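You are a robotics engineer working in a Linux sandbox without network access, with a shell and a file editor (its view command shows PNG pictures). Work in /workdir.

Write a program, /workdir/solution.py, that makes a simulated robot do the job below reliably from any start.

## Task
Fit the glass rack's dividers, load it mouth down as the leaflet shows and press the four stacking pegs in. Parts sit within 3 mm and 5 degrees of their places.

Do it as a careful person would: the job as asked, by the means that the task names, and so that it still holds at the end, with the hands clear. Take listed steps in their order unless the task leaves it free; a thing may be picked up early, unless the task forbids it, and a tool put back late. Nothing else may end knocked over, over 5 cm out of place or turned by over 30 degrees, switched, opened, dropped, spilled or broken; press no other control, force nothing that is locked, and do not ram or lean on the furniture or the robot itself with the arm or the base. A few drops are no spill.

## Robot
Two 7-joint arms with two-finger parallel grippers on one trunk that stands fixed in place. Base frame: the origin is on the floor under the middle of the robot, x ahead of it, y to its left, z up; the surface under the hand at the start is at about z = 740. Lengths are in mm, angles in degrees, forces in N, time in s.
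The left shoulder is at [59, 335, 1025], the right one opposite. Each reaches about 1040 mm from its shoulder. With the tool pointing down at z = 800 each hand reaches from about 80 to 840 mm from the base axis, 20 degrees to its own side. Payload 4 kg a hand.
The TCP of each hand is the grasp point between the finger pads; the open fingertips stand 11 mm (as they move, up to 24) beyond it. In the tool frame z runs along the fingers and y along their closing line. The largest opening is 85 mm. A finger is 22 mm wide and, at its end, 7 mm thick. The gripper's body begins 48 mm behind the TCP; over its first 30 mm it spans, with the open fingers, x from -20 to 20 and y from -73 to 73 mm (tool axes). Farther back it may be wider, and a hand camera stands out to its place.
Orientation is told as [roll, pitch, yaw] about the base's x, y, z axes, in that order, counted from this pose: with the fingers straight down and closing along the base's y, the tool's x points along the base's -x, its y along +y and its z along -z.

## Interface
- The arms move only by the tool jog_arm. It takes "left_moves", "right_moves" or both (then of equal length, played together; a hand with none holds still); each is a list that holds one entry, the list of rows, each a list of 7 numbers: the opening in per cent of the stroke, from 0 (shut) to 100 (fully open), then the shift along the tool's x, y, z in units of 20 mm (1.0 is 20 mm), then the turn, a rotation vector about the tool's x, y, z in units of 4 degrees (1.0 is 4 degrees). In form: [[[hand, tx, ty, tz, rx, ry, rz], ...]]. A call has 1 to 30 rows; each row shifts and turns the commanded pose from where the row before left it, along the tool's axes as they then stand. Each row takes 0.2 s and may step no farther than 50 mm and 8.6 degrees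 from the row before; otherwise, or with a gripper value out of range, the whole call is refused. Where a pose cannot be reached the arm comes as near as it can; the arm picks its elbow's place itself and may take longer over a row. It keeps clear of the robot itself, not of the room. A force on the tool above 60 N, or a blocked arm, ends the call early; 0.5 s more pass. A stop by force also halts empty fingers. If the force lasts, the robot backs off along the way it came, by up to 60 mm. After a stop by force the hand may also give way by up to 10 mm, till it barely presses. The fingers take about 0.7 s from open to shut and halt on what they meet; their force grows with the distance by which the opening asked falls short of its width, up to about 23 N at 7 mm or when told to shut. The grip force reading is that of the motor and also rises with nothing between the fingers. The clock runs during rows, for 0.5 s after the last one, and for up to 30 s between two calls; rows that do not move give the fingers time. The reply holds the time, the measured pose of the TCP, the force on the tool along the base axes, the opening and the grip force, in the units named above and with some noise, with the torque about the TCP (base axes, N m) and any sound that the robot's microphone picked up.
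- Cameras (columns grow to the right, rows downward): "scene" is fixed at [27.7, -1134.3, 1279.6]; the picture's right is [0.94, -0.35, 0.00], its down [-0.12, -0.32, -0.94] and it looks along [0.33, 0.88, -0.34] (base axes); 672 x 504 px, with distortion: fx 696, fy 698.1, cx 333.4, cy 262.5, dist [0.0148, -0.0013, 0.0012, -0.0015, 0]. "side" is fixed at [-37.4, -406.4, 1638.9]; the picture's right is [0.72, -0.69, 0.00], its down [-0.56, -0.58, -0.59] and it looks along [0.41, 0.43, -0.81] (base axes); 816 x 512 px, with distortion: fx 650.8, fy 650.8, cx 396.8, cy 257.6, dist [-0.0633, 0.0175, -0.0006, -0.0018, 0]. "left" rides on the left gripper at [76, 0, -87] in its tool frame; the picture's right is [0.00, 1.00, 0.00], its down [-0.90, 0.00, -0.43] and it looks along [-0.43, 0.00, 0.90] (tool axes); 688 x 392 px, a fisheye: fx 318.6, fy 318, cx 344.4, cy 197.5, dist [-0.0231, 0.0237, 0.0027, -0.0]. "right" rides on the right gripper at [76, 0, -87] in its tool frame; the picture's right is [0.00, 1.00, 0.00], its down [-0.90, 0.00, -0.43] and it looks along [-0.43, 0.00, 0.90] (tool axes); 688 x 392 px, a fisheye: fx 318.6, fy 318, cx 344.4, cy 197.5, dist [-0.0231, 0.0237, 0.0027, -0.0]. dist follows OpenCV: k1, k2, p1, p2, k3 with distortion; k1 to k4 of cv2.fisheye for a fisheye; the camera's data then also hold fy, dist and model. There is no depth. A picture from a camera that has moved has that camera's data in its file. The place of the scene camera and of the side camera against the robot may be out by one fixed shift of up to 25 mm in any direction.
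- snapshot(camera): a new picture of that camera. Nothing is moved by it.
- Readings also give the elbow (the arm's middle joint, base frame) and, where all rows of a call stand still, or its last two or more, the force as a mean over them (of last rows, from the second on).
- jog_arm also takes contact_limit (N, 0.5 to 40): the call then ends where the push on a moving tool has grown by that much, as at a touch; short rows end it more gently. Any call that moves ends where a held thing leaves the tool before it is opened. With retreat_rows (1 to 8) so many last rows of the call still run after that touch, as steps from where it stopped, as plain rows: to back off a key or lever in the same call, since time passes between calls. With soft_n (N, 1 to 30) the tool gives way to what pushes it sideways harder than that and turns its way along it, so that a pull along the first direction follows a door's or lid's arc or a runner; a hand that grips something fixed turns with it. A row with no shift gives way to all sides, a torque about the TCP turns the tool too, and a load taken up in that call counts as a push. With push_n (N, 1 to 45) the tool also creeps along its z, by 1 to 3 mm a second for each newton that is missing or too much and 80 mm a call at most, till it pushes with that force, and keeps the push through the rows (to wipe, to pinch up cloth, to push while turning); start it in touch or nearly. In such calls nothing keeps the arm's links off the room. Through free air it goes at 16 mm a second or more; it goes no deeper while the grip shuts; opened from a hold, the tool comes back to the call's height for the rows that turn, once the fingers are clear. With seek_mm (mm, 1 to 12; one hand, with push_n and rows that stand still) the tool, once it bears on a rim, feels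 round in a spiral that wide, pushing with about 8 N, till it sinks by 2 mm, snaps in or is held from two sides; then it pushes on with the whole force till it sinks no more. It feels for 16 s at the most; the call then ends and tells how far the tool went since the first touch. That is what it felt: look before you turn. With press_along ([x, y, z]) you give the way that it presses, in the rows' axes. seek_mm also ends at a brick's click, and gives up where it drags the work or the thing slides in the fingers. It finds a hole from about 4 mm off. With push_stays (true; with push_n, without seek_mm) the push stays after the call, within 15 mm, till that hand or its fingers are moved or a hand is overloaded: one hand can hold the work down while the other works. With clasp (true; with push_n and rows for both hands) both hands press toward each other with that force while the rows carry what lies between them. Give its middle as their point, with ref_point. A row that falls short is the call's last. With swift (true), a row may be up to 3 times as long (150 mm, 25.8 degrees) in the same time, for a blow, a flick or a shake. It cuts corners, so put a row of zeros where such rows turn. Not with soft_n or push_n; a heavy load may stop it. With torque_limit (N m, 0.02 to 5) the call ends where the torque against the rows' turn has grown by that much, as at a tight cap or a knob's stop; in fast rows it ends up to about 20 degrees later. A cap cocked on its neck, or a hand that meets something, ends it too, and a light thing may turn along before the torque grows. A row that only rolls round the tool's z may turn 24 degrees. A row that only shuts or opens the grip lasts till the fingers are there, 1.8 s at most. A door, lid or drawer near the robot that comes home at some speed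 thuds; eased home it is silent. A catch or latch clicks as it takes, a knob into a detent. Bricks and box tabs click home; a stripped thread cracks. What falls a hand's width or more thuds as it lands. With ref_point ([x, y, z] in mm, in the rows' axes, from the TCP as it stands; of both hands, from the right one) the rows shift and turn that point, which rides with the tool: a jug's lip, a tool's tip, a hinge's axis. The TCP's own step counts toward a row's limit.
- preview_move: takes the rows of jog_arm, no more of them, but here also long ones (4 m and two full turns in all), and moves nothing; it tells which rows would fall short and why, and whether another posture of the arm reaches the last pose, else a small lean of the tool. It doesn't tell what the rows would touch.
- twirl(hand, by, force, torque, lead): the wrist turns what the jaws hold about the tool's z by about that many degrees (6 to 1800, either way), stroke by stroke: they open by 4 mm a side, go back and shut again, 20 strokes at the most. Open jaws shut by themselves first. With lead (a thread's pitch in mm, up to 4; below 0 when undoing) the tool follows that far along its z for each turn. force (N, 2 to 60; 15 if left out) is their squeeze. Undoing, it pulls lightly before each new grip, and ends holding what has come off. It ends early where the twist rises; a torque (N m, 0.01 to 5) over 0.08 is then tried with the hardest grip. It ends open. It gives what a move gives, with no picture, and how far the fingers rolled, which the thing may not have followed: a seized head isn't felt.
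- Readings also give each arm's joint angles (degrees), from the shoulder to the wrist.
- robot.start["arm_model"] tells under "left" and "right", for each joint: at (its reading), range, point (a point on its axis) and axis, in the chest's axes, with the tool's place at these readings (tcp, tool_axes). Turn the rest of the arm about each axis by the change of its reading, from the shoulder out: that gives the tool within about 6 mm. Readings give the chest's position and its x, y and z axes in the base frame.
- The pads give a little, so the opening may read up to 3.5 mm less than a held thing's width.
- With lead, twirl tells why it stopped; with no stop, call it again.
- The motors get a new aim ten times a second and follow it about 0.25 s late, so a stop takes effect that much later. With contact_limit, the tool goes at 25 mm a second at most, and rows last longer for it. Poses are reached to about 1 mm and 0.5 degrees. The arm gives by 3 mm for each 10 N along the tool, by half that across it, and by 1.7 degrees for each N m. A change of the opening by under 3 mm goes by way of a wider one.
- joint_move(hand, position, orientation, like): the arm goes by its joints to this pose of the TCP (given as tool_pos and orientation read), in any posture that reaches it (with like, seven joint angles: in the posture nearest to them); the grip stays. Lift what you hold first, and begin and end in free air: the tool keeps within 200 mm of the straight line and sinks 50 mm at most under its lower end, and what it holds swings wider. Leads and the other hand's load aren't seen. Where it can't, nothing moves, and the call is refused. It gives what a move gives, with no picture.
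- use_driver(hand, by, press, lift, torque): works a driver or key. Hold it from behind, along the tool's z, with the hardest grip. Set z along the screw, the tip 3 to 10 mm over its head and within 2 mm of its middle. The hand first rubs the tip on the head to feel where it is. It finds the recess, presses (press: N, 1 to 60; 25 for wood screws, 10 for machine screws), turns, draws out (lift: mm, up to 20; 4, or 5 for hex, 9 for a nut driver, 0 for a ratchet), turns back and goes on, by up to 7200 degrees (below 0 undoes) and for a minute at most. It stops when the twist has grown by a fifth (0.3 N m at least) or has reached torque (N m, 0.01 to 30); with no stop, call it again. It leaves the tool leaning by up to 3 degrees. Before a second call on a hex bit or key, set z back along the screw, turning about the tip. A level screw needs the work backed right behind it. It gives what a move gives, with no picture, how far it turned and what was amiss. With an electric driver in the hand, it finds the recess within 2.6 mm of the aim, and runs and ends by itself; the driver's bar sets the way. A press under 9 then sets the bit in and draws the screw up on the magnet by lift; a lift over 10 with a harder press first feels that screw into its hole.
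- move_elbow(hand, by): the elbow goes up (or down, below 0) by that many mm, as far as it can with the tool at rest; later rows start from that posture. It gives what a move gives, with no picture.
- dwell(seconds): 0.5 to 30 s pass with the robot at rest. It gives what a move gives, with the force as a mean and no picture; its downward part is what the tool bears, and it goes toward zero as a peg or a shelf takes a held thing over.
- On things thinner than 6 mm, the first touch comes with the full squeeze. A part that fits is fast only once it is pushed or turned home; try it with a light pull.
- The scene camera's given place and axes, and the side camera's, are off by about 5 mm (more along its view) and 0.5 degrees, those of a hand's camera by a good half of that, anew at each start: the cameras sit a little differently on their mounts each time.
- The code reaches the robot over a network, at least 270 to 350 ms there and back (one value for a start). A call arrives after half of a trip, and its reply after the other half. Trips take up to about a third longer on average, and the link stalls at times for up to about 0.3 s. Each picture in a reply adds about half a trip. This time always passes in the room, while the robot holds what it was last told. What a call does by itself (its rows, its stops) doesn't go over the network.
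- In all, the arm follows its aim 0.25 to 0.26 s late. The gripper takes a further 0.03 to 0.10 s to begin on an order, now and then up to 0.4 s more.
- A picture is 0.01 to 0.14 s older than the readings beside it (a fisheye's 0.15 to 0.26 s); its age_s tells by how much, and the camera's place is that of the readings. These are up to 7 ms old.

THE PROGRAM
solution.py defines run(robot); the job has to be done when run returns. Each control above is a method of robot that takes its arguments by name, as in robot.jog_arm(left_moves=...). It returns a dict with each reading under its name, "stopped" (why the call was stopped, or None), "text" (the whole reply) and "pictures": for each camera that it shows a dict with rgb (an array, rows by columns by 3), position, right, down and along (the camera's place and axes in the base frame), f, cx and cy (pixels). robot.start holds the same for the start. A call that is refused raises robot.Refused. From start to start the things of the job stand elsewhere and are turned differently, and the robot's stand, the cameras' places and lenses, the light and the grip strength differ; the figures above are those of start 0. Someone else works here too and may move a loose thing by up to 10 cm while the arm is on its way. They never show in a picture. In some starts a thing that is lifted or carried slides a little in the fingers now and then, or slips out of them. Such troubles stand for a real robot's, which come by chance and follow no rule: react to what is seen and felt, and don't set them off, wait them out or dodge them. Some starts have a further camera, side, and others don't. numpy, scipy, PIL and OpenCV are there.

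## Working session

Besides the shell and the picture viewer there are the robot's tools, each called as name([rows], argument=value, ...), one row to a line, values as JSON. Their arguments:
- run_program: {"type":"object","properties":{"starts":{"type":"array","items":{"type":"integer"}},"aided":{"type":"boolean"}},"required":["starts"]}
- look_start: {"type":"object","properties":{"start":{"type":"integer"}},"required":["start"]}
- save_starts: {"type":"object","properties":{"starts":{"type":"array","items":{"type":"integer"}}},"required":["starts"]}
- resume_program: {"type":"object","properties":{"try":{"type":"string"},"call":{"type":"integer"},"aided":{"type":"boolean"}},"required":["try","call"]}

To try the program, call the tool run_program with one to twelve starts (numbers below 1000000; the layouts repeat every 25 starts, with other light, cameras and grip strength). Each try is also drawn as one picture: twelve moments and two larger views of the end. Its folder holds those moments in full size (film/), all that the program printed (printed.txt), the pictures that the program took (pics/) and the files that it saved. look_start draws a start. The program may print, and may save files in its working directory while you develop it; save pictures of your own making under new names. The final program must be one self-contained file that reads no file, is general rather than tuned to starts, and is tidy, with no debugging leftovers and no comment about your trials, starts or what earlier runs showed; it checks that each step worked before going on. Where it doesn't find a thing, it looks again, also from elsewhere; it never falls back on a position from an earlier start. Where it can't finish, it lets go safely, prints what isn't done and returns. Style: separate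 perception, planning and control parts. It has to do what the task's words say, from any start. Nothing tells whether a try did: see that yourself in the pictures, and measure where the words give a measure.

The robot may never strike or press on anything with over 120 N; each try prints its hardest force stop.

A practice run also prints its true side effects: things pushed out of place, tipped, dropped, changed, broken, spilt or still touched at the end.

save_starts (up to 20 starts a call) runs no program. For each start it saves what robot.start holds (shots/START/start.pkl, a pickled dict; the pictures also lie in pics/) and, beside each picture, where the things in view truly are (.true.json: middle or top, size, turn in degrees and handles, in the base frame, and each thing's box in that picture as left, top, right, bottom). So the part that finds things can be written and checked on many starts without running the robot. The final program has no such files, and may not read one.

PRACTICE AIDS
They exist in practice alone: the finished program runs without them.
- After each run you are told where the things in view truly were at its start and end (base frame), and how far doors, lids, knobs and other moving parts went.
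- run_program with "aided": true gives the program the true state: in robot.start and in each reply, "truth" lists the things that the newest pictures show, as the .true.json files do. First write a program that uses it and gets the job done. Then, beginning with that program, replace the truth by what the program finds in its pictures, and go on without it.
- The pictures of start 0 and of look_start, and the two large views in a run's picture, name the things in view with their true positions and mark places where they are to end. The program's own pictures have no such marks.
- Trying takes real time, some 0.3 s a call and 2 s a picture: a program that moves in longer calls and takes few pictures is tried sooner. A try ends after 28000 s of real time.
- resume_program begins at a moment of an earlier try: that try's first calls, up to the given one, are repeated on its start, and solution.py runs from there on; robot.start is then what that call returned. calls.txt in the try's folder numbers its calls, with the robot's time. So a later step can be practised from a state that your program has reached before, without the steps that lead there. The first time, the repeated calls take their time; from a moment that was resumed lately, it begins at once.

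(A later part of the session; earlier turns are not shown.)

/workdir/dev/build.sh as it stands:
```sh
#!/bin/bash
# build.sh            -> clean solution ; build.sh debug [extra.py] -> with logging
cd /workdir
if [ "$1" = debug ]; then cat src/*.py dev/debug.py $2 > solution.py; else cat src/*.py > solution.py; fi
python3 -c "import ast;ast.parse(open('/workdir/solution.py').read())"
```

```bash
cd /workdir; cat src/50_plan.py src/60_arm.py
```

```text
# ======================================================================================
# Planning
# ======================================================================================

SIDES = {"left": 1, "right": -1}
HIGH_HOVER, LOW_HOVER = 90.0, 42.0


def hand_angles(side, R):
    """The tool's lean as a level rotation vector, and its yaw counted within what this arm's wrist turns through."""
    axis = np.cross(-EZ, R[:, 2])
    lean = unit(axis) * angle_between(-EZ, R[:, 2])
    middle = 135.0 * SIDES[side]
    return np.array([lean[0], lean[1], middle + wrap(heading(from_rotvec(-lean) @ R @ -EX) - middle)])


def path_through(side, waypoints, step, turn_step=8.4):
    """Poses along straight lines through the waypoints, no more than a step apart, each waypoint twice."""
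    poses = []
    for a, b in zip(waypoints, waypoints[1:]):
        first, last = hand_angles(side, a.R), hand_angles(side, b.R)
        change = np.hypot(*(last - first)[:2]) + abs(last[2] - first[2])
        count = int(max(1, np.ceil(np.linalg.norm(b.p - a.p) / step), np.ceil(change / turn_step)))
        poses += poses[-1:]
        for share in np.arange(1, count + 1) / count:
            x, y, yaw = first + share * (last - first)
            poses.append(Pose(a.p + share * (b.p - a.p), from_rotvec([x, y, 0]) @ tool_axes(yaw)))
    return poses


def backed(tool, by):
    return tool.shifted(-by * tool.R[:, 2])


def raised(tool, by):
    return tool.shifted(by * EZ)


def entry_height(kind):
    """How far over its seat a part is held while the cameras check it."""
    return PIN + 16 if kind == "peg" else DIVIDER_HEIGHT + 18


def grip_width(kind):
    return DIVIDER_THICK if kind in DIVIDERS else 19.0 if kind == "peg" else 45.0


def release_opening(kind):
    return grip_width(kind) + (8 if kind in GLASSES else 11)


def finger_floor(part):
    """How low the fingertips may go beside a part: clear of the trays' fittings, unless it lies among them."""
    return TABLE + 24 if part.tilt < 20 else min(part.surface()[:, 2].min() + 1.0, TABLE + 24)


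def turns_of(kind):
    """The turns about its upright that leave a part looking the same."""
    return [level_pose(0, 0, 0, yaw) for yaw in range(0, 360, 180 if kind in DIVIDERS else 15)]


def grips_for(part):
    """Ways to hold a part, the best first: their cost, and the tool's pose in the part's frame."""
    kind, upright = part.kind, part.tilt < 20
    rows = []
    if kind in DIVIDERS:
        for lean, along in itertools.product((0, 15, -15, 30, -30), (-10, 0, 10, -17, 17, -52, 52, -66, 66, -80, 80)):
            rows.append((abs(lean) + 0.3 * abs(along + 6), lean, [along, 0, 40], 12))
    else:
        height = 37 if kind == "peg" else 68 if upright else part.height - 20
        for lean, sign in itertools.product(range(0, 46, 15) if upright else range(30, 151, 15), (1, -1)):
            cos, sin = np.cos(np.radians(lean)), np.sin(np.radians(lean))
            past = (7.5 - 11 * abs(cos)) / sin if kind == "peg" and not upright else 12.0
            cost = lean if upright else 25 + 0.4 * min(abs(lean - 55), abs(lean - 100) + 10) + 20 * abs(cos) ** 6
            if lean or sign > 0:
                rows.append((cost, sign * lean, [0, 0, height - 0.5 * (12 - past) * cos], past))
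    tip = fingertip(grip_width(kind))
    return [(cost, backed(Pose(np.array(point, float), tool_axes(0, lean)), tip - past))
            for cost, lean, point, past in sorted(rows, key=lambda row: row[0])]


@dataclass
class Fetch:
    """A plan to pick a part up: which hand holds it how, and where it could then go."""
    cost: float
    side: str
    part: Part
    grip: Pose
    opening: float
    end: Pose

    @property
    def tool(self):
        return self.part.pose @ self.grip


class Planner:
    """Chooses grips, ways and viewpoints that are within reach and keep the hands clear of things."""

    def __init__(self, scene, start):
        self.scene = scene
        self.shoulder, self.span, self.wrist = {}, {}, {}
        chest = Pose(np.array(start["chest position"], float), np.array(start["chest axes"], float).T)
        for side in SIDES:
            model = start["arm_model"][side]
            shoulder, elbow, wrist = np.array(model["point"], float)[[1, 3, 5]]
            self.shoulder[side] = chest.apply(shoulder)
            self.span[side] = np.linalg.norm(elbow - shoulder) + np.linalg.norm(wrist - elbow)
            self.wrist[side] = np.linalg.norm(model["tcp"] - wrist)
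        self.random = np.random.default_rng(0)
        self.daring = 0.0

    def whim(self):
        """A random cost that makes plans differ after setbacks."""
        return self.daring * self.random.random()

    def strain(self, side, *tools):
        """0 where the arm reaches all these poses at ease, more near its limits, infinite beyond them."""
        worst = 0.0
        for tool in tools:
            arm = backed(tool, self.wrist[side]).p - self.shoulder[side]
            length = np.linalg.norm(arm)
            bend = angle_between(arm, tool.R[:, 2]) - 0.7 * np.degrees(np.arccos(min(length / self.span[side], 1)))
            yaw = SIDES[side] * hand_angles(side, tool.R)[2]
            spare = min(self.span[side] - 8 - length, length - 255, 3 * (108 - bend), 3 * (yaw + 40), 3 * (300 - yaw))
            worst = max(worst, np.inf if spare < 0 else 0.5 * (25 - spare))
        return worst

    @staticmethod
    def room(tools, opening, obstacles, floor=TABLE + 24):
        """The hand's least clearance in these poses; its fingertips may go down to the floor."""
        balls = hand_balls(round(opening))
        lowest = np.where(balls[:, 2] > -15, floor, TABLE + 24) + balls[:, 3]
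        least = 10.0
        for tool in tools:
            points = tool.apply(balls[:, :3])
            if (points[:, 2] < lowest).any():
                return -1.0
            for group in (balls[:, 2] > -60, balls[:, 2] <= -60):
                least = clearance(obstacles, points[group], balls[group, 3], least)
            if least < 0:
                break
        return least

    def pick_room(self, part, tool, opening, but=None):
        sweep = [tool] + [way(tool, by) for by in (20, LOW_HOVER, HIGH_HOVER) for way in (backed, raised)]
        return self.room(sweep if tool.R[2, 2] > -0.99 else sweep[::2], opening, self.scene.obstacles(but or part),
                         finger_floor(part))

    def best_few(self, options, room_of, count=3):
        """Of (cost, *rest) options the few cheapest, a lack of room counted in; those without room are left out."""
        kept = []
        for cost, *rest in sorted((option for option in options if np.isfinite(option[0])), key=lambda o: o[0]):
            if len(kept) >= count and cost > kept[count - 1][0]:
                break
            room = room_of(*rest)
            if room > 1.0:
                kept = sorted(kept + [(cost + 60 / room - 6, *rest)], key=lambda option: option[0])
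        return kept[:count]

    def turn_cost(self, side, a, b):
        return 0.06 * np.abs(hand_angles(side, a.R) - hand_angles(side, b.R)).sum() + self.whim()

    def seats(self, side, kind, in_hand, targets, coming_from, but=None):
        """Ways to set a held part at one of the targets: cost, the target's index and the part's pose there."""
        options, rise = [], entry_height(kind)
        for index, target in enumerate(targets):
            near_first = 0.03 * (500 - np.linalg.norm(target.p[:2] - self.shoulder[side][:2]))
            for spin in turns_of(kind):
                tool = target @ spin @ in_hand.inverse()
                if tool.R[2, 2] > 0.05 or abs(tool.R[2, 1]) > 0.3:
                    continue
                cost = self.strain(side, tool, raised(tool, rise + 25)) + self.turn_cost(side, coming_from, tool)
                options.append((cost + near_first + 0.03 * SIDES[side] * target.p[1], index, target @ spin))
        obstacles = self.scene.obstacles(but)

        def room_of(_, seat):
            tool = seat @ in_hand.inverse()
            sweep = [raised(tool, by) for by in (0, 20, rise, HIGH_HOVER)]
            return self.room(sweep, release_opening(kind), obstacles, finger_floor(Part(kind, seat)))

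        return self.best_few(options, room_of)

    def fetches(self, part, targets, hands, but=None, enough=6):
        """Plans to pick a part up such that it can be set at one of the targets, the best first."""
        plans = []
        for (grip_cost, grip), side in itertools.product(grips_for(part), SIDES):
            if len(plans) >= enough and (enough == 1 or grip_cost > plans[enough - 1].cost):
                break
            options = []
            for spin, (extra, gap) in itertools.product(turns_of(part.kind), ((0, 21), (6, 11))):
                tool = part.pose @ spin @ grip
                if tool.R[2, 2] < -0.45 and (part.tilt < 20 or abs(tool.R[2, 1]) < 0.3):
                    cost = self.strain(side, tool, backed(tool, HIGH_HOVER), raised(tool, HIGH_HOVER))
                    options.append((cost + extra + self.turn_cost(side, hands[side], tool), spin @ grip,
                                    grip_width(part.kind) + gap))
            picks = self.best_few(options, lambda held, opening: self.pick_room(part, part.pose @ held, opening, but), 2)
            if not picks:
                continue
            across = 0.2 * max(0.0, -SIDES[side] * (part.middle[1] - self.scene.rack.p[1]))
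            ends = self.seats(side, part.kind, grip.inverse(), targets, part.pose @ picks[0][1], but or part)
            plans += [Fetch(grip_cost + across + cost + end_cost, side, part, held, opening, seat @ grip)
                      for (cost, held, opening), (end_cost, _, seat) in itertools.product(picks, ends[:2])]
            plans.sort(key=lambda plan: plan.cost)
        return plans

    def route(self, side, start, goal, opening, load=None, others=()):
        """Waypoints that lead up, across and down to the goal, as low as is safe; None if there are none."""
        balls = np.vstack([hand_balls(round(opening))[::5], body_balls()])
        if load is not None:
            balls = np.vstack([balls, np.column_stack([load, np.zeros(len(load))])])
        tall = list(others) + ([self.scene.leaflet] if self.scene.leaflet else [])
        low = [obstacle for obstacle in self.scene.obstacles() if obstacle is not self.scene.leaflet]
        lane = self.scene.leaflet.pose.p[0] - 190 if self.scene.leaflet else 450.0
        inner = [Pose(np.array([min(tool.p[0], lane), *tool.p[1:]]), tool.R) for tool in (start, goal)]
        shapes = ([start, goal], [start, Pose(goal.p, start.R), goal], [start, Pose(start.p, goal.R), goal],
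                  [start, inner[0], goal], [start, inner[1], goal], [start, *inner, goal])
        for z in np.arange(max(start.p[2], goal.p[2]), 1120, 12.0):
            for shape in shapes:
                across = [Pose(np.array([*tool.p[:2], z]), tool.R) for tool in shape]
                tools = across[:1] + path_through(side, across, 20.0)
                points = np.vstack([tool.apply(balls[:, :3]) for tool in tools])
                radii = np.tile(balls[:, 3], len(tools))
                under = points[:, 2] - radii < TABLE + 170
                if (np.min(points[:, 2] - radii) > TABLE + 36 and clearance(tall, points, radii, 5) >= 2
                        and (not under.any() or clearance(low, points[under], radii[under], 15) >= 14)
                        and np.isfinite(self.strain(side, *tools[1::3]))):
                    return across + [goal]
        return None

    def viewpoints(self, side, point, now, distance=300.0):
        """Poses from which a hand's camera looks down on a point, the best first."""
        options = []
        for yaw, lean in itertools.product(range(0, 360, 30), (0, 15, -15, -30, 30)):
            R = tool_axes(yaw, lean)
            sight = R @ turn(EY, -14) @ EZ
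            tool = Pose(point - distance * sight - R @ CAMERA_ON_TOOL, R)
            options.append((self.strain(side, tool) + self.turn_cost(side, now, tool) + 0.3 * abs(lean + 5), tool))
        obstacles = self.scene.obstacles()
        return [tool for _, tool in self.best_few(options, lambda tool: self.room([tool], STROKE, obstacles))]

    def lookouts(self, side, part, now, avoid):
        """Poses from which the idle hand's camera sees a part over the rack from aside, the best first."""
        options = []
        for swing, distance in itertools.product(range(-30, 61, 10), (330, 370, 420)):
            away = turn(EZ, SIDES[side] * (90 + swing)) @ EX
            R = from_rotvec(42 * np.cross(EZ, away)) @ tool_axes(SIDES[side] * swing)
            sight = R @ turn(EY, -12) @ turn(EX, 14 * SIDES[side]) @ EZ
            tool = Pose(part.middle - distance * sight - R @ CAMERA_ON_TOOL, R)
            edge_on = abs(unit(sight * [1, 1, 0]) @ part.pose.R[:, 0]) if part.kind in DIVIDERS else 0
            cost = 0.1 * (distance - 330) + 0.05 * abs(swing) + 40 * edge_on ** 6 + 0.03 * np.linalg.norm(tool.p - now.p)
            options.append((self.strain(side, tool) + cost + self.whim(), tool))
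        obstacles = self.scene.obstacles() + list(avoid)
        return [tool for _, tool in self.best_few(options, lambda tool: self.room([tool], STROKE, obstacles) - 5)]

    def stopovers(self, part, targets, hands):
        """Poses on free, level spots at which a part can be put down so as to get a better grip on it."""
        kind, others = part.kind, self.scene.obstacles(but=part)
        spots = [spot for spot in self.scene.stands if clearance(others, np.array([spot + 25 * EZ]), enough=60) > 48]
        spots.sort(key=lambda spot: np.linalg.norm(spot - part.middle) + 2 * abs(spot[0] - 500) + 5 * self.whim())
        low, high = (radius_of(kind, h) for h in (0.3 * part.height, 0.9 * part.height)) if kind not in DIVIDERS else (0, 0)
        poses = []
        for spot in spots[:3]:
            upright = [Pose(spot, np.eye(3))]
            if kind != "peg" or part.tilt < 20:
                poses += upright
            if kind not in DIVIDERS and part.tilt >= 20:
                for yaw in (180, 120, 240, 60, 300):
                    axis = unit(turn(EZ, yaw) @ EX * 0.6 * part.height + (high - low) * EZ)
                    middle = spot + radius_of(kind, part.height / 2) * EZ
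                    lying = Part(kind, Pose(middle - axis * part.height / 2, axes_around(axis)))
                    if self.fetches(lying, targets if kind == "peg" else upright, hands, but=part, enough=1):
                        poses.append(lying.pose)
        return poses


# ======================================================================================
# Control
# ======================================================================================

class Setback(Exception):
    """A step did not work out; the job takes stock and tries again."""


class Arm:
    """One arm: moves its hand along straight lines, works its fingers and takes its pictures."""

    def __init__(self, robot, side, readings):
        self.robot, self.side, self.readings = robot, side, readings
        self.mount = np.zeros(9)
        self.aim = self.pose
        self.asked = self.opening
        self.other = None

    def read(self, name):
        return self.readings[f"{self.side}_{name}"]

    @property
    def pose(self):
        angles = Rotation.from_euler("xyz", self.read("orientation"), degrees=True)
        return Pose(self.read("tool_pos") + self.mount[6:], angles.as_matrix() @ TOOL_DOWN)

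    @property
    def opening(self):
        return float(self.read("grip_width"))

    @property
    def force(self):
        return np.array(self.read("ft_force"), float)

    @property
    def stopped(self):
        return self.readings.get("stopped") or ""

    @property
    def heard(self):
        return str(self.readings.get("heard") or "")

    def set_mount(self, mount):
        self.aim = self.aim.shifted(mount[6:] - self.mount[6:])
        self.mount = mount

    def _rows(self, poses):
        hand = float(np.clip(100 * self.asked / STROKE, 0, 100))
        return [[hand, *(a.local(b.p) / 20).tolist(), *(to_rotvec(a.R.T @ b.R) / 4).tolist()]
                for a, b in zip([self.aim, *poses], poses)]

    def _jog(self, poses, **options):
        reply = self.robot.jog_arm(**{f"{self.side}_moves": [self._rows(poses)]}, **options)
        self.readings.clear()
        self.readings.update(reply)
        self.aim = poses[-1]
        shift, rotation = self.pose.p - self.aim.p, to_rotvec(self.aim.R.T @ self.pose.R)
        if self.stopped or "push_n" in options or np.linalg.norm(shift) > 6 or np.linalg.norm(rotation) > 1.5:
            self.aim = self.pose
        elif np.linalg.norm(self.force) < 3:
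            self.aim = Pose(self.aim.p + 0.4 * shift, self.aim.R @ from_rotvec(0.4 * rotation))

    def can_pass(self, waypoints):
        """Asks the robot whether the arm would reach all along this way."""
        poses = path_through(self.side, [self.aim, *waypoints], 400.0, 75.0)
        poses = [b for a, b in zip([None, *poses], poses) if a is not b]
        try:
            reply = self.robot.preview_move(**{f"{self.side}_moves": [self._rows(poses[:30])]})
        except self.robot.Refused:
            return True
        return "fall short" not in reply["text"]

    def move(self, *waypoints, step=40.0, **options):
        """Goes through the waypoints; tells whether the hand got there without a stop."""
        kept = [self.aim]
        for pose in waypoints[:-1]:
            if np.linalg.norm(pose.p - kept[-1].p) > 2 or np.linalg.norm(to_rotvec(pose.R.T @ kept[-1].R)) > 1:
                kept.append(pose)
        poses = path_through(self.side, kept + [waypoints[-1]], step)
        poses += poses[-1:]
        for first in range(0, len(poses), 30):
            self._jog(poses[first:first + 30], **options)
            goal = poses[first:first + 30][-1]
            if (self.stopped or np.linalg.norm(self.pose.p - goal.p) > 6
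                    or np.linalg.norm(to_rotvec(goal.R.T @ self.pose.R)) > 3):
                return False
        return True

    def nudge(self, goal, **options):
        """Moves by the difference between the goal and the hand's measured pose."""
        pose = self.pose
        return self.move(Pose(self.aim.p + goal.p - pose.p, goal.R @ pose.R.T @ self.aim.R), **options)

    def settle(self, goal, within=0.5, tries=3):
        """Trims the hand's pose by small moves until it is within so many mm of the goal, sideways."""
        for _ in range(tries):
            shift, rotation = goal.p - self.pose.p, to_rotvec(self.pose.R.T @ goal.R)
            if np.linalg.norm(shift[:2]) < within and abs(shift[2]) < 1.5 and np.linalg.norm(rotation) < 0.5:
                break
            if not self.nudge(goal):
                break

    def feel_to(self, goal, limit, slack):
        """Goes slowly to the goal or to a touch; gives the mm still to go. A touch over slack mm early is tried again."""
        way = unit(goal.p - self.pose.p)
        left = (goal.p - self.pose.p) @ way
        for _ in range(4):
            self.nudge(goal, step=5.0, contact_limit=limit)
            before, left = left, (goal.p - self.pose.p) @ way
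            if left < slack or before - left < 1.5 or "left the tool" in self.stopped:
                break
        return float(left)

    def seek(self, direction, force, width):
        """Presses along a direction and feels round for a hole."""
        self._jog([self.aim] * 3, push_n=force, seek_mm=width, press_along=(direction @ self.aim.R).tolist())

    def grip(self, opening):
        self.asked = opening
        self._jog([self.aim] * 2)

    def block(self, tool=None):
        """Boxes round the hand and its camera, for the other hand to keep clear of."""
        tool = tool or self.pose
        return [Block.spanning(tool, (-60, 85), (-85, 85), (-380, 35)),
                Block.spanning(tool, (0, 120), (-45, 45), (-140, -65))]

    def view(self, picture):
        solids = [arm.pose.apply(part) for arm in (self, self.other) for part in finger_parts(arm.opening)]
        ball = np.vstack([np.eye(3), -np.eye(3), unit(box_corners(*[(-1, 1)] * 3))]) * 1.15
        solids += [self.other.pose.apply(b[:3] + b[3] * ball) for b in body_balls()]
        return View(picture, solids, self.mount)

    def look(self):
        return self.view(self.robot.snapshot(camera=self.side)["pictures"][self.side])
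```

```bash
cd /workdir; cat src/70_job.py; cat dev/debug.py dev/load.py dev/sub.py
```

```text
@dataclass
class Load:
    """A part in a hand, with its pose in the tool's frame."""
    arm: Arm
    kind: str
    in_hand: Pose
    stopovers: list

    @property
    def part(self):
        return Part(self.kind, self.arm.pose @ self.in_hand)

    def tool_for(self, pose):
        return pose @ self.in_hand.inverse()


class Job:
    """Takes the leaflet's steps one by one, checks each, and starts a step anew after a setback."""

    def __init__(self, robot):
        self.robot = robot
        readings = dict(robot.start)
        left, right = (Arm(robot, side, readings) for side in SIDES)
        left.other, right.other = right, left
        self.arms = {"left": left, "right": right}
        self.scene = Scene()
        self.planner = Planner(self.scene, robot.start)
        self.load = None
        self.last_seen = None

    # ---- Moving about

    def check_hold(self):
        load = self.load
        if load and ("left the tool" in load.arm.stopped or load.arm.opening < 0.5 * grip_width(load.kind)):
            self.load, self.last_seen = None, load.part
            raise Setback(f"the {NAMES[load.kind]} slipped out of the fingers")

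    def go(self, arm, *waypoints, step=40.0):
        arrived = arm.move(*waypoints, step=step)
        self.check_hold()
        if not arrived:
            raise Setback(f"the {arm.side} hand did not get where it was sent")

    def way(self, arm, goal):
        carried = self.load and self.load.arm is arm
        load = Part(self.load.kind, self.load.in_hand).surface() if carried else None
        return self.planner.route(arm.side, arm.aim, goal, max(arm.opening, arm.asked), load, arm.other.block())

    def travel(self, arm, *goals):
        """Goes over the things on the table to the first of the goals that can be reached."""
        for goal in goals:
            way = self.way(arm, goal)
            if way and (len(goals) == 1 or arm.can_pass(way)):
                return self.go(arm, *way, step=28.0 if self.load and self.load.arm is arm else 45.0)
        raise Setback(f"there is no free way for the {arm.side} hand")

    def park(self, arm):
        y = SIDES[arm.side] * 450 + (self.scene.rack.p[1] / 2 if self.scene.rack else 0)
        spot = Pose(np.array([420.0, y, TABLE + 300]), tool_axes(0))
        if np.linalg.norm(arm.pose.p - spot.p) > 20:
            self.travel(arm, spot)

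    def look_at(self, point, distance=300.0, arm=None):
        """A picture from over a point, by the hand on that side."""
        arm = arm or self.arms["left" if point[1] > self.scene.rack.p[1] - 40 else "right"]
        if np.linalg.norm((arm.other.pose.p - point)[:2]) < 330:
            self.park(arm.other)
        arm.asked = STROKE
        self.travel(arm, *self.planner.viewpoints(arm.side, point, arm.pose, distance))
        return arm.look()

    # ---- Getting to know the scene

    def find_rack(self):
        left, right = self.arms.values()
        left.asked = right.asked = STROKE
        self.park(right)
        views = [right.look()]
        for x, y in ((420, 60), (400, -80), (470, 200)):
            self.go(left, Pose(np.array([x, y, TABLE + 300.0]), tool_axes(0)))
            views.append(left.look())
            rack = face_tag(views, search_rack(views))
            self.scene.leaflet = find_leaflet(views)
            if rack and self.scene.leaflet:
                self.scene.rack = rack
                return
        raise Setback("the rack and the leaflet were not both seen")

    def calibrate(self, arm, anchor):
        """Fits a camera's mount from views all round the rack. The anchor's arm gives the frame for both."""
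        scene, sign, views = self.scene, SIDES[arm.side], []
        self.park(arm.other)
        arm.asked = STROKE
        for yaw, lean, x, y, distance in ((0, 0, 0, 120, 260), (0, 0, 0, 0, 230), (0, 22, -30, 0, 240),
                                          (90, -22, 0, 0, 240), (180, -22, 0, 0, 240), (180, -10, -20, 130, 260)):
            R = tool_axes(sign * yaw, lean)
            aimed = scene.rack.p + [x, sign * y, RACK_WALL]
            tool = Pose(aimed - distance * R @ turn(EY, -17) @ EZ - R @ CAMERA_ON_TOOL, R)
            way = np.isfinite(self.planner.strain(arm.side, tool)) and self.way(arm, tool)
            if way and arm.move(*way):
                views.append(arm.look())
        mount, rack, share = fit_mount(views, scene.rack)
        if len(views) < 4 or share < 0.6:
            raise Setback("the rack did not keep its place in the pictures")
        shift = (scene.rack.p - rack.p) * [1, 1, 0]
        shift = (0 if anchor or np.linalg.norm(shift) > 2 else shift) + (TABLE - rack.p[2]) * EZ
        arm.set_mount(np.append(mount, shift))
        scene.rack = rack.shifted(shift)
        for view in views:
            view.set_mount(arm.mount)
        return views

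    def survey(self):
        scene = self.scene
        self.find_rack()
        views = {}
        for arm in self.arms.values():
            views[arm.side] = self.calibrate(arm, anchor=arm.side == "left")
            beside = scene.rack.p[1] + SIDES[arm.side] * 300
            for x in (660, 380):
                views[arm.side].append(self.look_at(np.array([x, beside, TABLE]), 350.0, arm))
        scene.leaflet = find_leaflet(views["left"][:4] + views["right"][:4]) or scene.leaflet
        plan = read_plan(views["left"] + views["right"], scene.leaflet)
        if not plan:
            view = self.look_at(scene.leaflet.page.apply([*PAGE_PLAN, 0]) - 60 * EX, 260.0)
            plan = read_plan([view], find_leaflet([view]) or scene.leaflet)
        if not plan:
            raise Setback("the leaflet's plan could not be read")
        scene.places = rack_places(plan)
        scene.loose = []
        for kind in ("green", "brass", "blue", "yellow", "peg", "clear"):
            for side in SIDES if kind not in GLASSES else reversed(SIDES):
                centre = (560, scene.rack.p[1] + SIDES[side] * 290)
                scene.discover(views[side][:1] + views[side][-3:], kind, centre, (360, 330))
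        for kind in COUNT:
            self.search(kind, COUNT[kind], 4)

    def search(self, kind, wanted, most=99):
        """Looks from more places until as many loose parts of a kind are known as are wanted."""
        scene = self.scene
        y = scene.rack.p[1]
        spots = [np.array([x, y + aside, TABLE]) for aside in (0, 280, -280, 480, -480) for x in (340, 560, 780)
                 if abs(aside) > PAGE_HALF or x < scene.leaflet.pose.p[0]]
        if self.last_seen:
            here = np.array([*self.last_seen.middle[:2], TABLE])
            spots = [here] + sorted(spots, key=lambda spot: np.linalg.norm(spot - here))
        for spot in spots[:most]:
            if sum(part.kind == kind for part in scene.loose) >= wanted:
                break
            try:
                scene.recheck([self.look_at(spot, 320.0)], spot, 200.0)
            except Setback:
                continue

    # ---- Picking up

    def post_lookout(self, arm, part, busy):
        """Puts the idle hand where its camera sees the part arrive, clear of the poses in which the other is busy."""
        avoid = [block for tool in busy for block in arm.other.block(tool)]
        arm.asked = STROKE
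        spots = self.planner.lookouts(arm.side, part, arm.pose, avoid)
        if spots and np.linalg.norm(spots[0].p - arm.pose.p) < 45 and self.planner.room([arm.pose], STROKE, avoid) > 3:
            return
        try:
            self.travel(arm, *spots)
        except Setback:
            self.park(arm)

    def choose_fetch(self, kind, targets):
        scene, hands = self.scene, {side: arm.pose for side, arm in self.arms.items()}
        self.search(kind, 1)
        parts = sorted((part for part in scene.loose if part.kind == kind), key=lambda part: (
            part.tilt < 20, not scene.over_rack(part.middle), np.linalg.norm(part.middle - scene.rack.p)))
        for part in parts:
            for direct in (True, False):
                goals = targets if direct else self.planner.stopovers(part, targets, hands)
                for plan in self.planner.fetches(part, goals, hands)[:10]:
                    hover = backed(plan.tool, HIGH_HOVER)
                    if self.arms[plan.side].can_pass([hover, plan.tool, raised(plan.tool, HIGH_HOVER),
                                                      raised(plan.end, entry_height(kind) + 20), plan.end]):
                        return plan, [] if direct else goals
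        raise Setback(f"no {NAMES[kind]} was found where a hand can take it")

    def fetch(self, kind, targets):
        """Picks up a part of this kind, looking twice on the way down whether it is still there."""
        scene = self.scene
        plan, stopovers = self.choose_fetch(kind, targets)
        arm, part = self.arms[plan.side], plan.part
        arrival = raised(plan.end, entry_height(kind))
        if np.linalg.norm((arm.pose.p - scene.rack.p)[:2]) < 200 and SIDES[arm.side] * (arm.other.pose.p[1] - arm.pose.p[1]) > -200:
            self.park(arm)
        self.post_lookout(arm.other, Part(kind, raised(nearest_target(targets, plan.end), entry_height(kind))),
                          [backed(plan.tool, HIGH_HOVER), arrival])
        arm.asked = plan.opening
        self.travel(arm, backed(plan.tool, HIGH_HOVER))
        self.last_seen, planned = part, plan.tool
        views = [arm.look()]
        scene.recheck(views, part.middle, 110.0)
        if (part not in scene.loose or np.linalg.norm(plan.tool.p - planned.p) > 12
                or self.planner.pick_room(part, plan.tool, plan.opening) < 0.3):
            raise Setback(f"the {NAMES[kind]} or its neighbours are not where they were")
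        self.go(arm, backed(plan.tool, LOW_HOVER), step=25.0)
        views.append(arm.look())
        if refit(views[1:], part, scene.obstacles(but=part)).fit < 0.3:
            self.go(arm, backed(plan.tool, HIGH_HOVER))
            scene.recheck([arm.look()], part.middle, 110.0)
            raise Setback(f"the {NAMES[kind]} is no longer under the hand")
        part.pose = refit(views, part, scene.obstacles(but=part)).pose
        arm.settle(backed(plan.tool, LOW_HOVER), within=0.8)
        if arm.feel_to(plan.tool, 4.0, 2.5) > 4.0:
            raise Setback(f"the fingers met something on their way down to the {NAMES[kind]}")
        arm.settle(plan.tool, within=0.8, tries=1)
        arm.grip(0)
        if abs(arm.opening - grip_width(kind)) > (5 if kind in GLASSES else 2.2):
            raise Setback(f"the fingers did not close on the {NAMES[kind]}")
        scene.loose.remove(part)
        in_hand = arm.pose.inverse() @ part.pose
        centred = in_hand.shifted(-Part(kind, in_hand).middle[1] * EY)
        self.load = Load(arm, kind, centred, stopovers)
        if part.tilt < 3 and not scene.over_rack(part.middle, 40) and part.pose.p[2] < TABLE + 8:
            scene.stands.append(part.pose.p)

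    # ---- Putting in

    def sight(self, rack_too=True):
        """Measures the rack and the held part with both cameras; gives how far the part had slid."""
        load, scene = self.load, self.scene
        views = [load.arm.look(), load.arm.other.look()]
        if rack_too and not scene.follow_rack(views, [load.part]):
            raise Setback("the rack is not to be seen where it was")
        held = fit_held(views, load.kind, load.arm.pose, load.in_hand, scene.obstacles())
        slid = np.linalg.norm(held.surface() - Part(load.kind, load.in_hand).surface(), axis=1).max()
        if held.fit < 0.3:
            return 0.0
        load.in_hand = held.pose
        return slid

    def bring(self, places):
        """Carries the load over one of the places; gives that place and the part's seat in the rack's frame."""
        load, scene, arm = self.load, self.scene, self.load.arm
        rise = entry_height(load.kind)
        for _ in range(4):
            targets = [scene.rack @ place.pose for place in places]
            for _, index, seat in self.planner.seats(arm.side, load.kind, load.in_hand, targets, arm.pose):
                arrival = raised(load.tool_for(seat), rise)
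                if arm.can_pass([arrival, load.tool_for(seat)]):
                    break
            else:
                hands = {side: each.pose for side, each in self.arms.items()}
                load.stopovers = self.planner.stopovers(load.part, targets, hands)
                raise Setback(f"the {NAMES[load.kind]} cannot be put in as it is held")
            self.post_lookout(arm.other, Part(load.kind, raised(seat, rise)), [arm.pose, arrival])
            self.travel(arm, arrival)
            seat = scene.rack.inverse() @ seat
            self.sight()
            if np.linalg.norm(raised(load.tool_for(scene.rack @ seat), rise).p - arrival.p) < 6:
                return places[index], seat
        raise Setback(f"the {NAMES[load.kind]} keeps shifting")

    def lower(self, seat):
        """Lowers a divider or a glass until it stands on its seat; tells whether it got there."""
        load, arm = self.load, self.load.arm
        tool, divider = load.tool_for(seat), load.kind in DIVIDERS
        self.go(arm, raised(tool, DIVIDER_HEIGHT + 7))
        arm.settle(raised(tool, DIVIDER_HEIGHT + 7))
        left = arm.feel_to(raised(tool, 9), 10.0 if divider else 4.0, 3.0)
        self.check_hold()
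        if left > 3:
            return False
        if not divider:
            arm.settle(raised(tool, 9), within=0.6)
        left = arm.feel_to(raised(tool, -4), 10.0 if divider else 3.0, 6.5)
        self.check_hold()
        return left < 9

    def press_in(self, seat):
        """Finds the post's hole with the peg's pin and presses it home; tells whether it went in."""
        load, arm = self.load, self.load.arm
        over = raised(load.tool_for(seat), PIN + 4)
        self.go(arm, over)
        arm.settle(over, within=0.3, tries=4)
        tool = load.tool_for(seat)
        left = arm.feel_to(raised(tool, PIN - 6), 4.0, 8.0)
        self.check_hold()
        if left > 3.5:
            arm.seek(-EZ, 16.0, 3.0)
            self.check_hold()
        sunk = PIN - (arm.pose.p[2] - tool.p[2])
        if sunk > 2.5 and "snap" not in arm.heard:
            arm.feel_to(Pose(np.array([*arm.pose.p[:2], tool.p[2] - 7]), arm.pose.R), 20.0, 9.0)
            sunk = PIN - (arm.pose.p[2] - tool.p[2])
        return sunk > 6

    def let_go(self):
        load, self.load = self.load, None
        load.arm.grip(load.arm.opening + release_opening(load.kind) - grip_width(load.kind))
        self.last_seen = load.part
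        self.go(load.arm, raised(load.arm.aim, 30), raised(load.arm.aim, HIGH_HOVER), step=20.0)

    def put_in(self, places):
        scene, arm, kind = self.scene, self.load.arm, self.load.kind
        place, seat = self.bring(places)
        if not (self.press_in if kind == "peg" else self.lower)(scene.rack @ seat):
            self.go(arm, raised(self.load.tool_for(scene.rack @ seat), entry_height(kind)), step=10.0)
            raise Setback(f"the {NAMES[kind]} met something on its way in")
        place.filled = place.pose
        self.let_go()
        self.inspect([arm.look(), arm.other.look()], [place])

    def put_down(self):
        """Sets the load on a free spot, from which it is then picked up anew."""
        load, arm = self.load, self.load.arm
        stopovers, load.stopovers = load.stopovers, []
        for _, _, pose in self.planner.seats(arm.side, load.kind, load.in_hand, stopovers, arm.pose):
            tool = load.tool_for(pose)
            if arm.can_pass([raised(tool, HIGH_HOVER), tool]):
                break
        else:
            raise Setback(f"there is no spot to put the {NAMES[load.kind]} down on")
        if np.linalg.norm((arm.other.pose.p - tool.p)[:2]) < 350:
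            self.park(arm.other)
        self.travel(arm, raised(tool, 40))
        self.sight(rack_too=False)
        tool = load.tool_for(pose)
        self.go(arm, raised(tool, 15), step=10.0)
        arm.feel_to(raised(tool, -5), 2.5, 9.0)
        self.check_hold()
        self.scene.loose.append(Part(load.kind, pose))
        self.let_go()

    def inspect(self, views, places):
        """Measures the parts at these places; one that is not well seated counts as loose again."""
        scene = self.scene
        scene.follow_rack(views)
        for place in places:
            part = scene.measure(views, place)
            shift, angle = place.error(part.pose)
            if part.fit > 0.3 and shift < 2.4 and angle < 4:
                place.filled = part.pose
                continue
            place.filled = None
            if part.fit > 0.3:
                scene.loose.append(Part(part.kind, scene.rack @ part.pose, part.fit))

    # ---- The whole job

    def recover(self):
        """Lifts the empty hands clear after a setback."""
        for arm in self.arms.values():
            if not (self.load and self.load.arm is arm) and arm.pose.p[2] < TABLE + 150:
                if arm.asked == 0:
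                    arm.grip(arm.opening + 10)
                arm.move(raised(arm.pose, TABLE + 170 - arm.pose.p[2]), step=20.0)

    def attempt(self, step, done, tries):
        """Repeats a step until it is done, bearing with so many setbacks."""
        reasons = []
        while not done():
            self.planner.daring = 8.0 * len(reasons)
            try:
                step()
            except Setback as setback:
                reasons.append(str(setback))
                self.recover()
                if len(reasons) >= tries:
                    raise

    def fill_next(self):
        empty = [place for place in self.scene.places if not place.filled]
        kind = self.load.kind if self.load else empty[0].kind
        places = [place for place in empty if place.kind == kind]
        if not self.load:
            self.fetch(kind, [self.scene.rack @ place.pose for place in places])
        if self.load.stopovers:
            self.put_down()
        else:
            self.put_in(places)

    def final_check(self):
        middle = self.scene.rack.p + RACK_WALL * EZ
        views = [self.look_at(middle + 60 * SIDES[arm.side] * EY, 280.0, arm) for arm in self.arms.values()]
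        self.inspect(views, self.scene.places)

    def do(self):
        scene = self.scene
        self.attempt(self.survey, lambda: scene.places, 3)
        for _ in range(3):
            for count in range(1, len(scene.places) + 1):
                self.attempt(self.fill_next, lambda: len(scene.seated()) >= count, 8)
            self.final_check()
            if all(place.filled for place in scene.places):
                break


def nearest_target(targets, tool):
    return min(targets, key=lambda target: np.linalg.norm(target.p - tool.p))


def run(robot):
    job = Job(robot)
    try:
        job.do()
    except Setback as setback:
        print(f"Stopped: {setback}.")
    for arm in job.arms.values():
        job.park(arm)
    for place in job.scene.places:
        if not place.filled:
            print(f"Not done: a {NAMES[place.kind]} is not in its place.")

# ---- development only
import pickle as _pk, time as _tm, traceback as _tb
np.set_printoptions(suppress=True,precision=1,linewidth=250)
_lf=open('log.txt','w')
def log(*a): print(*a,file=_lf,flush=True)
_n=[0]; _calls=[0]; _job=[None]
def _ps(P): return '%s ax%s yaw%.1f'%(P.p,(P.R[:,2]*100).round().astype(int),P.yaw)
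def _look2(self):
    pic=self.robot.snapshot(camera=self.side)["pictures"][self.side]
    _n[0]+=1; _calls[0]+=1
    v=self.view(pic); v.name='v%03d'%_n[0]
    meta={k:x for k,x in self.readings.items() if k not in('pictures','text')}; meta.update(side=self.side,mount=self.mount,other_mount=self.other.mount)
    J=_job[0]; sc=J.scene; T=lambda P: None if P is None else (P.p,P.R)
    meta['scene']=dict(rack=T(sc.rack),leaflet=T(sc.leaflet and sc.leaflet.pose),places=[(p.kind,T(p.pose),T(p.filled)) for p in sc.places],loose=[(p.kind,T(p.pose)) for p in sc.loose],load=J.load and (J.load.arm.side,J.load.kind,T(J.load.in_hand)))
    p=dict(pic); p['rgb']=cv2.imencode('.png',pic['rgb'][...,::-1])[1].tobytes()
    _pk.dump((p,meta),open(v.name+'.pkl','wb'))
    log('     look',v.name,self.side,self.pose.p,'call',_calls[0])
    return v
Arm.look=_look2
_jog=Arm._jog
def _jog2(self,poses,**o):
    _jog(self,poses,**o); r=self.readings; _calls[0]+=1
    extra={k:x for k,x in r.items() if not k.startswith(('left','right','chest')) and k not in('text','time','pictures','truth','stopped') and not k.startswith('stopped in')}
    log('     #%d %s t%.1f n%d'%(_calls[0],self.side[0],r['time'],len(poses)),self.pose.p,'e',self.pose.p-poses[-1].p,hand_angles(self.side,self.pose.R).round(),'F',self.force,'w',self.opening,{k:v for k,v in o.items() if k!='press_along'} or '',(r['stopped'] or '')[:110],extra or '')
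Arm._jog=_jog2
def _wrap(owner,name,show):
    f=getattr(owner,name) if owner else globals()[name]
    def g(*a,**k):
        t=_tm.process_time()
        try: r=f(*a,**k)
        except Setback as e:
            if not getattr(e,'told',0): e.told=1; log('!! SETBACK in',name,':',e)
            raise
        s=show(r,*a,**k)
        if s: log(s,'(%.1fs)'%(_tm.process_time()-t))
        return r
    if owner: setattr(owner,name,g)
    else: globals()[name]=g
_init=Job.__init__
def _init2(self,robot): _job[0]=self; _init(self,robot)
Job.__init__=_init2
def _cp(r,*a): _calls[0]+=1; return None if r else '  preview NO'
_wrap(Arm,'can_pass',_cp)
_loose=lambda sc:' | '.join('%s %s t%.0f f%.2f'%(p.kind,p.middle,p.tilt,p.fit) for p in sc.loose)
_wrap(Job,'calibrate',lambda r,s,arm,**k:'CAL %s %d %s rack %s'%(arm.side,len(r),arm.mount.round(2).tolist(),_ps(s.scene.rack)))
_wrap(Job,'survey',lambda r,s:'SURVEY leaflet %s\n  %s'%(_ps(s.scene.leaflet.pose),_loose(s.scene)))
_wrap(Job,'choose_fetch',lambda r,s,k,t:(lambda r,so:('RELAY ' if so else '')+'PLAN %s %s at %s tilt %.0f cost %.1f open %.0f tool %s %s end %s %s'%(r.side,k,r.part.middle,r.part.tilt,r.cost,r.opening,r.tool.p,hand_angles(r.side,r.tool.R),r.end.p,hand_angles(r.side,r.end.R)))(*r))
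_wrap(Job,'fetch',lambda r,s,k,t:'HELD %s w %.1f in hand %s'%(k,s.load.arm.opening,_ps(s.load.in_hand)))
_wrap(Job,'sight',lambda r,s,**k:'  slid %.1f'%r)
_wrap(None,'fit_held',lambda r,*a:'  INHAND %s %s fit %.2f'%(r.kind,_ps(r.pose),r.fit))
_wrap(None,'fit_rack',lambda r,*a,**k:'  rack %s %.2f share %.2f'%(r[0].p[:2],r[0].yaw,r[1]))
_wrap(Scene,'measure',lambda r,s,v,place:'MEASURE %s %s err %s fit %.2f d %s'%(r.kind,place.pose.p[:2],np.array(place.error(r.pose)),r.fit,r.middle-Part(r.kind,place.pose).middle))
_re=Scene.recheck
def _re2(self,views,centre,reach):
    b={id(p):(p,p.middle) for p in self.loose}; t=_tm.process_time(); _re(self,views,centre,reach)
    log('  recheck',' '.join('%s%s:%.2f'%(p.kind[0],p.middle-b[id(p)][1],p.fit) for p in self.loose if id(p) in b and (p.middle!=b[id(p)][1]).any()),'(%.1fs)'%(_tm.process_time()-t))
    for p,m in b.values():
        if p not in self.loose: log('!! LOST',p.kind,m)
    for p in self.loose:
        if id(p) not in b: log('!! FOUND',p.kind,p.middle,'tilt %.0f fit %.2f'%(p.tilt,p.fit))
Scene.recheck=_re2
for _k in ('fill_next','put_in','put_down','final_check','look_at','post_lookout','search'): _wrap(Job,_k,lambda *a,**k:None)
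_run=run
def run(robot):
    try: _run(robot)
    except Exception:
        log(_tb.format_exc()); raise
    log('END',sum(bool(p.filled) for p in _job[0].scene.places))
import glob,pickle,sys,os,time,json
for _f in sorted(glob.glob('/workdir/src/*.py')): exec(compile(open(_f).read(),_f,'exec'))
np.set_printoptions(suppress=True,linewidth=170,precision=2)
Z6=np.zeros(9)
def rp(r,side): return Pose(np.array(r[side+'_tool_pos'],float),Rotation.from_euler('xyz',r[side+'_orientation'],degrees=True).as_matrix()@TOOL_DOWN)
CAL=pickle.load(open('/workdir/dev/cal007.pkl','rb'))
def v7(s,i): return lv(f'/workdir/runs/007_start{s}/v{i:03d}.pkl',mount=CAL[s,'left' if 2<=i<=10 else 'right'])
def lv(f,side='left',mount=None,w=None):
    pic,r=pickle.load(open(f,'rb'))
    if isinstance(pic['rgb'],bytes):
        pic['rgb']=cv2.imdecode(np.frombuffer(pic['rgb'],np.uint8),1)[...,::-1]; side=r['side']
        if mount is None: mount=r['mount']
    if mount is None: mount=Z6
    mount=np.r_[mount,np.zeros(9-len(mount))]; T=rp(r,side).shifted(mount[6:]); w=r.get(side+'_grip_width',85) if w is None else w
    v=None
    if 'other_mount' in r:
        A=Arm(None,side,r); B=Arm(None,'left' if side=='right' else 'right',r); A.other=B; A.mount=mount; B.mount=r['other_mount']; v=A.view(pic)
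    v=v or View(pic,[T.apply(p) for p in finger_parts(w)],mount); v.tool=T; v.r=r; return v
def sv(s):
    d=pickle.load(open(f'/workdir/shots/{s}/start.pkl','rb')); return [View(d['pictures'][c],[rp(d,c).apply(p) for p in finger_parts(85)],Z6) for c in ('left','right')]
def draw(v,pts=(),sc=2,mask=False,cols=((0,0,255),(0,255,0),(255,0,255),(255,255,0),(0,255,255)),px=()):
    im=v.rgb[...,::-1].copy()
    if mask: im[v.clear<.5]=im[v.clear<.5]//2+np.array([100,0,0],np.uint8)
    im=cv2.resize(im,None,fx=sc,fy=sc,interpolation=cv2.INTER_CUBIC if sc>1 else cv2.INTER_AREA)
    for k,P in enumerate([v.project(np.asarray(P)) for P in pts if len(P)]+list(px)):
        for u in P.reshape(-1,2):
            if np.abs(u).max()<5000: cv2.circle(im,tuple(np.round(((u+.5)*sc-.5)*8).astype(int).tolist()),7,cols[k%len(cols)],-1,cv2.LINE_AA,3)
    return im
def tile(ims,cols,out='/tmp/m.png'):
    h=max(i.shape[0] for i in ims); w=max(i.shape[1] for i in ims)
    ims=[np.pad(i,((0,h-i.shape[0]),(0,w-i.shape[1]),(0,0))) for i in ims]
    while len(ims)%cols: ims.append(np.zeros_like(ims[0]))
    cv2.imwrite(out,np.vstack([np.hstack(ims[i:i+cols]) for i in range(0,len(ims),cols)]))

def pe(v,part):
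    p,t,o,rim,vis=part_edges(part,v.pose.p); return p[vis]
def crop(v,im,sc,P,m=25):
    u=v.project(np.asarray(P).reshape(-1,3)); a=np.maximum(u.min(0)-m,0); b=u.max(0)+m
    return im[int(a[1]*sc):int(b[1]*sc),int(a[0]*sc):int(b[0]*sc)]

def rv(run,i,**k): return lv(glob.glob(f'/workdir/runs/{run}*')[0]+f'/v{i:03d}.pkl',**k)
def scene_of(v):
    d=v.r['scene']; T=lambda t: None if t is None else Pose(*t); sc=Scene()
    sc.rack=T(d['rack']); sc.leaflet=d['leaflet'] and Leaflet(T(d['leaflet']))
    sc.places=[Place(k,T(a),T(b)) for k,a,b in d['places']]; sc.loose=[Part(k,T(a)) for k,a in d['loose']]
    sc.load=d['load'] and (d['load'][0],d['load'][1],T(d['load'][2])); return sc
def ov(v,sc=1,scene=None):
    S=scene or scene_of(v); P=[pe(v,p) for p in S.things()]
    return draw(v,[np.vstack(P)[::2] if P else []],sc=sc)
def sub(f,*pairs):
    f='/workdir/'+f; s=open(f).read()
    for a,b in pairs:
        assert a in s,(f,a)
        s=s.replace(a,b)
    open(f,'w').write(s)
def between(f,a,b,new):
    f='/workdir/'+f; s=open(f).read(); i=s.index(a); j=s.index(b,i) if b else len(s)
    open(f,'w').write(s[:i]+new+s[j:])
```

```bash
cd /workdir; dev/build.sh debug; wc solution.py
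```

```text
 1956 11246 94052 solution.py
```

run_program(starts=[1])

```text
start 1: the program ran to its end; ended at 859 s after 514 calls; force stops 0; side effects: none; picture: runs/009_start1/film.png
truly, at the start (base frame, mm): glass rack middle [560.0, 0.0, 770.0], turned -90.0 degrees; blue divider middle [681.0, 310.0, 771.0], turned -91.0 degrees; yellow divider middle [626.0, 311.0, 771.0], turned -91.0 degrees; blue divider middle [571.0, 312.0, 771.0], turned -91.0 degrees; yellow divider middle [516.0, 313.0, 771.0], turned -91.0 degrees; brass measure middle [647.0, -197.0, 782.0], turned 89.0 degrees; brass measure middle [545.0, -361.0, 782.0], turned 89.0 degrees; brass measure middle [446.0, -276.0, 782.0], turned 89.0 degrees; green beaker middle [646.0, -280.0, 785.0], turned 89.0 degrees; green beaker middle [547.0, -195.0, 785.0], turned 89.0 degrees; green beaker middle [445.0, -359.0, 785.0], turned 89.0 degrees; tasting glass middle [447.0, -193.0, 788.0], turned 89.0 degrees; tasting glass middle [546.0, -278.0, 788.0], turned 89.0 degrees; tasting glass middle [645.0, -363.0, 788.0], turned 89.0 degrees; stacking peg middle [796.0, 342.0, 767.0], turned 168.0 degrees; stacking peg middle [510.0, 476.0, 767.0], turned -174.0 degrees
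truly, at the end (base frame, mm): glass rack middle [560.0, 0.0, 770.0], turned -90.0 degrees; blue divider middle [526.0, -1.0, 773.0], turned 90.0 degrees; yellow divider middle [559.0, 32.0, 773.0], turned -180.0 degrees; blue divider middle [593.0, 0.0, 773.0], turned -90.0 degrees; yellow divider middle [559.0, -34.0, 773.0], turned -180.0 degrees; brass measure middle [494.0, 66.0, 784.0], turned 89.0 degrees; brass measure middle [494.0, -67.0, 784.0], turned 88.0 degrees; brass measure middle [494.0, 0.0, 784.0], turned 89.0 degrees; green beaker middle [559.0, 0.0, 787.0], turned 88.0 degrees; green beaker middle [560.0, 65.0, 787.0], turned 89.0 degrees; green beaker middle [560.0, -66.0, 787.0], turned 88.0 degrees; tasting glass middle [626.0, 67.0, 790.0], turned -46.0 degrees; tasting glass middle [626.0, 0.0, 790.0], turned 89.0 degrees; tasting glass middle [625.0, -67.0, 790.0], turned 104.0 degrees; stacking peg middle [452.0, -109.0, 815.0], turned 169.0 degrees; stacking peg middle [667.0, 108.0, 815.0], turned -173.0 degrees
Stopped: no blue divider was found where a hand can take it.
Not done: a blue divider is not in its place.
Not done: a stacking peg is not in its place.
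```

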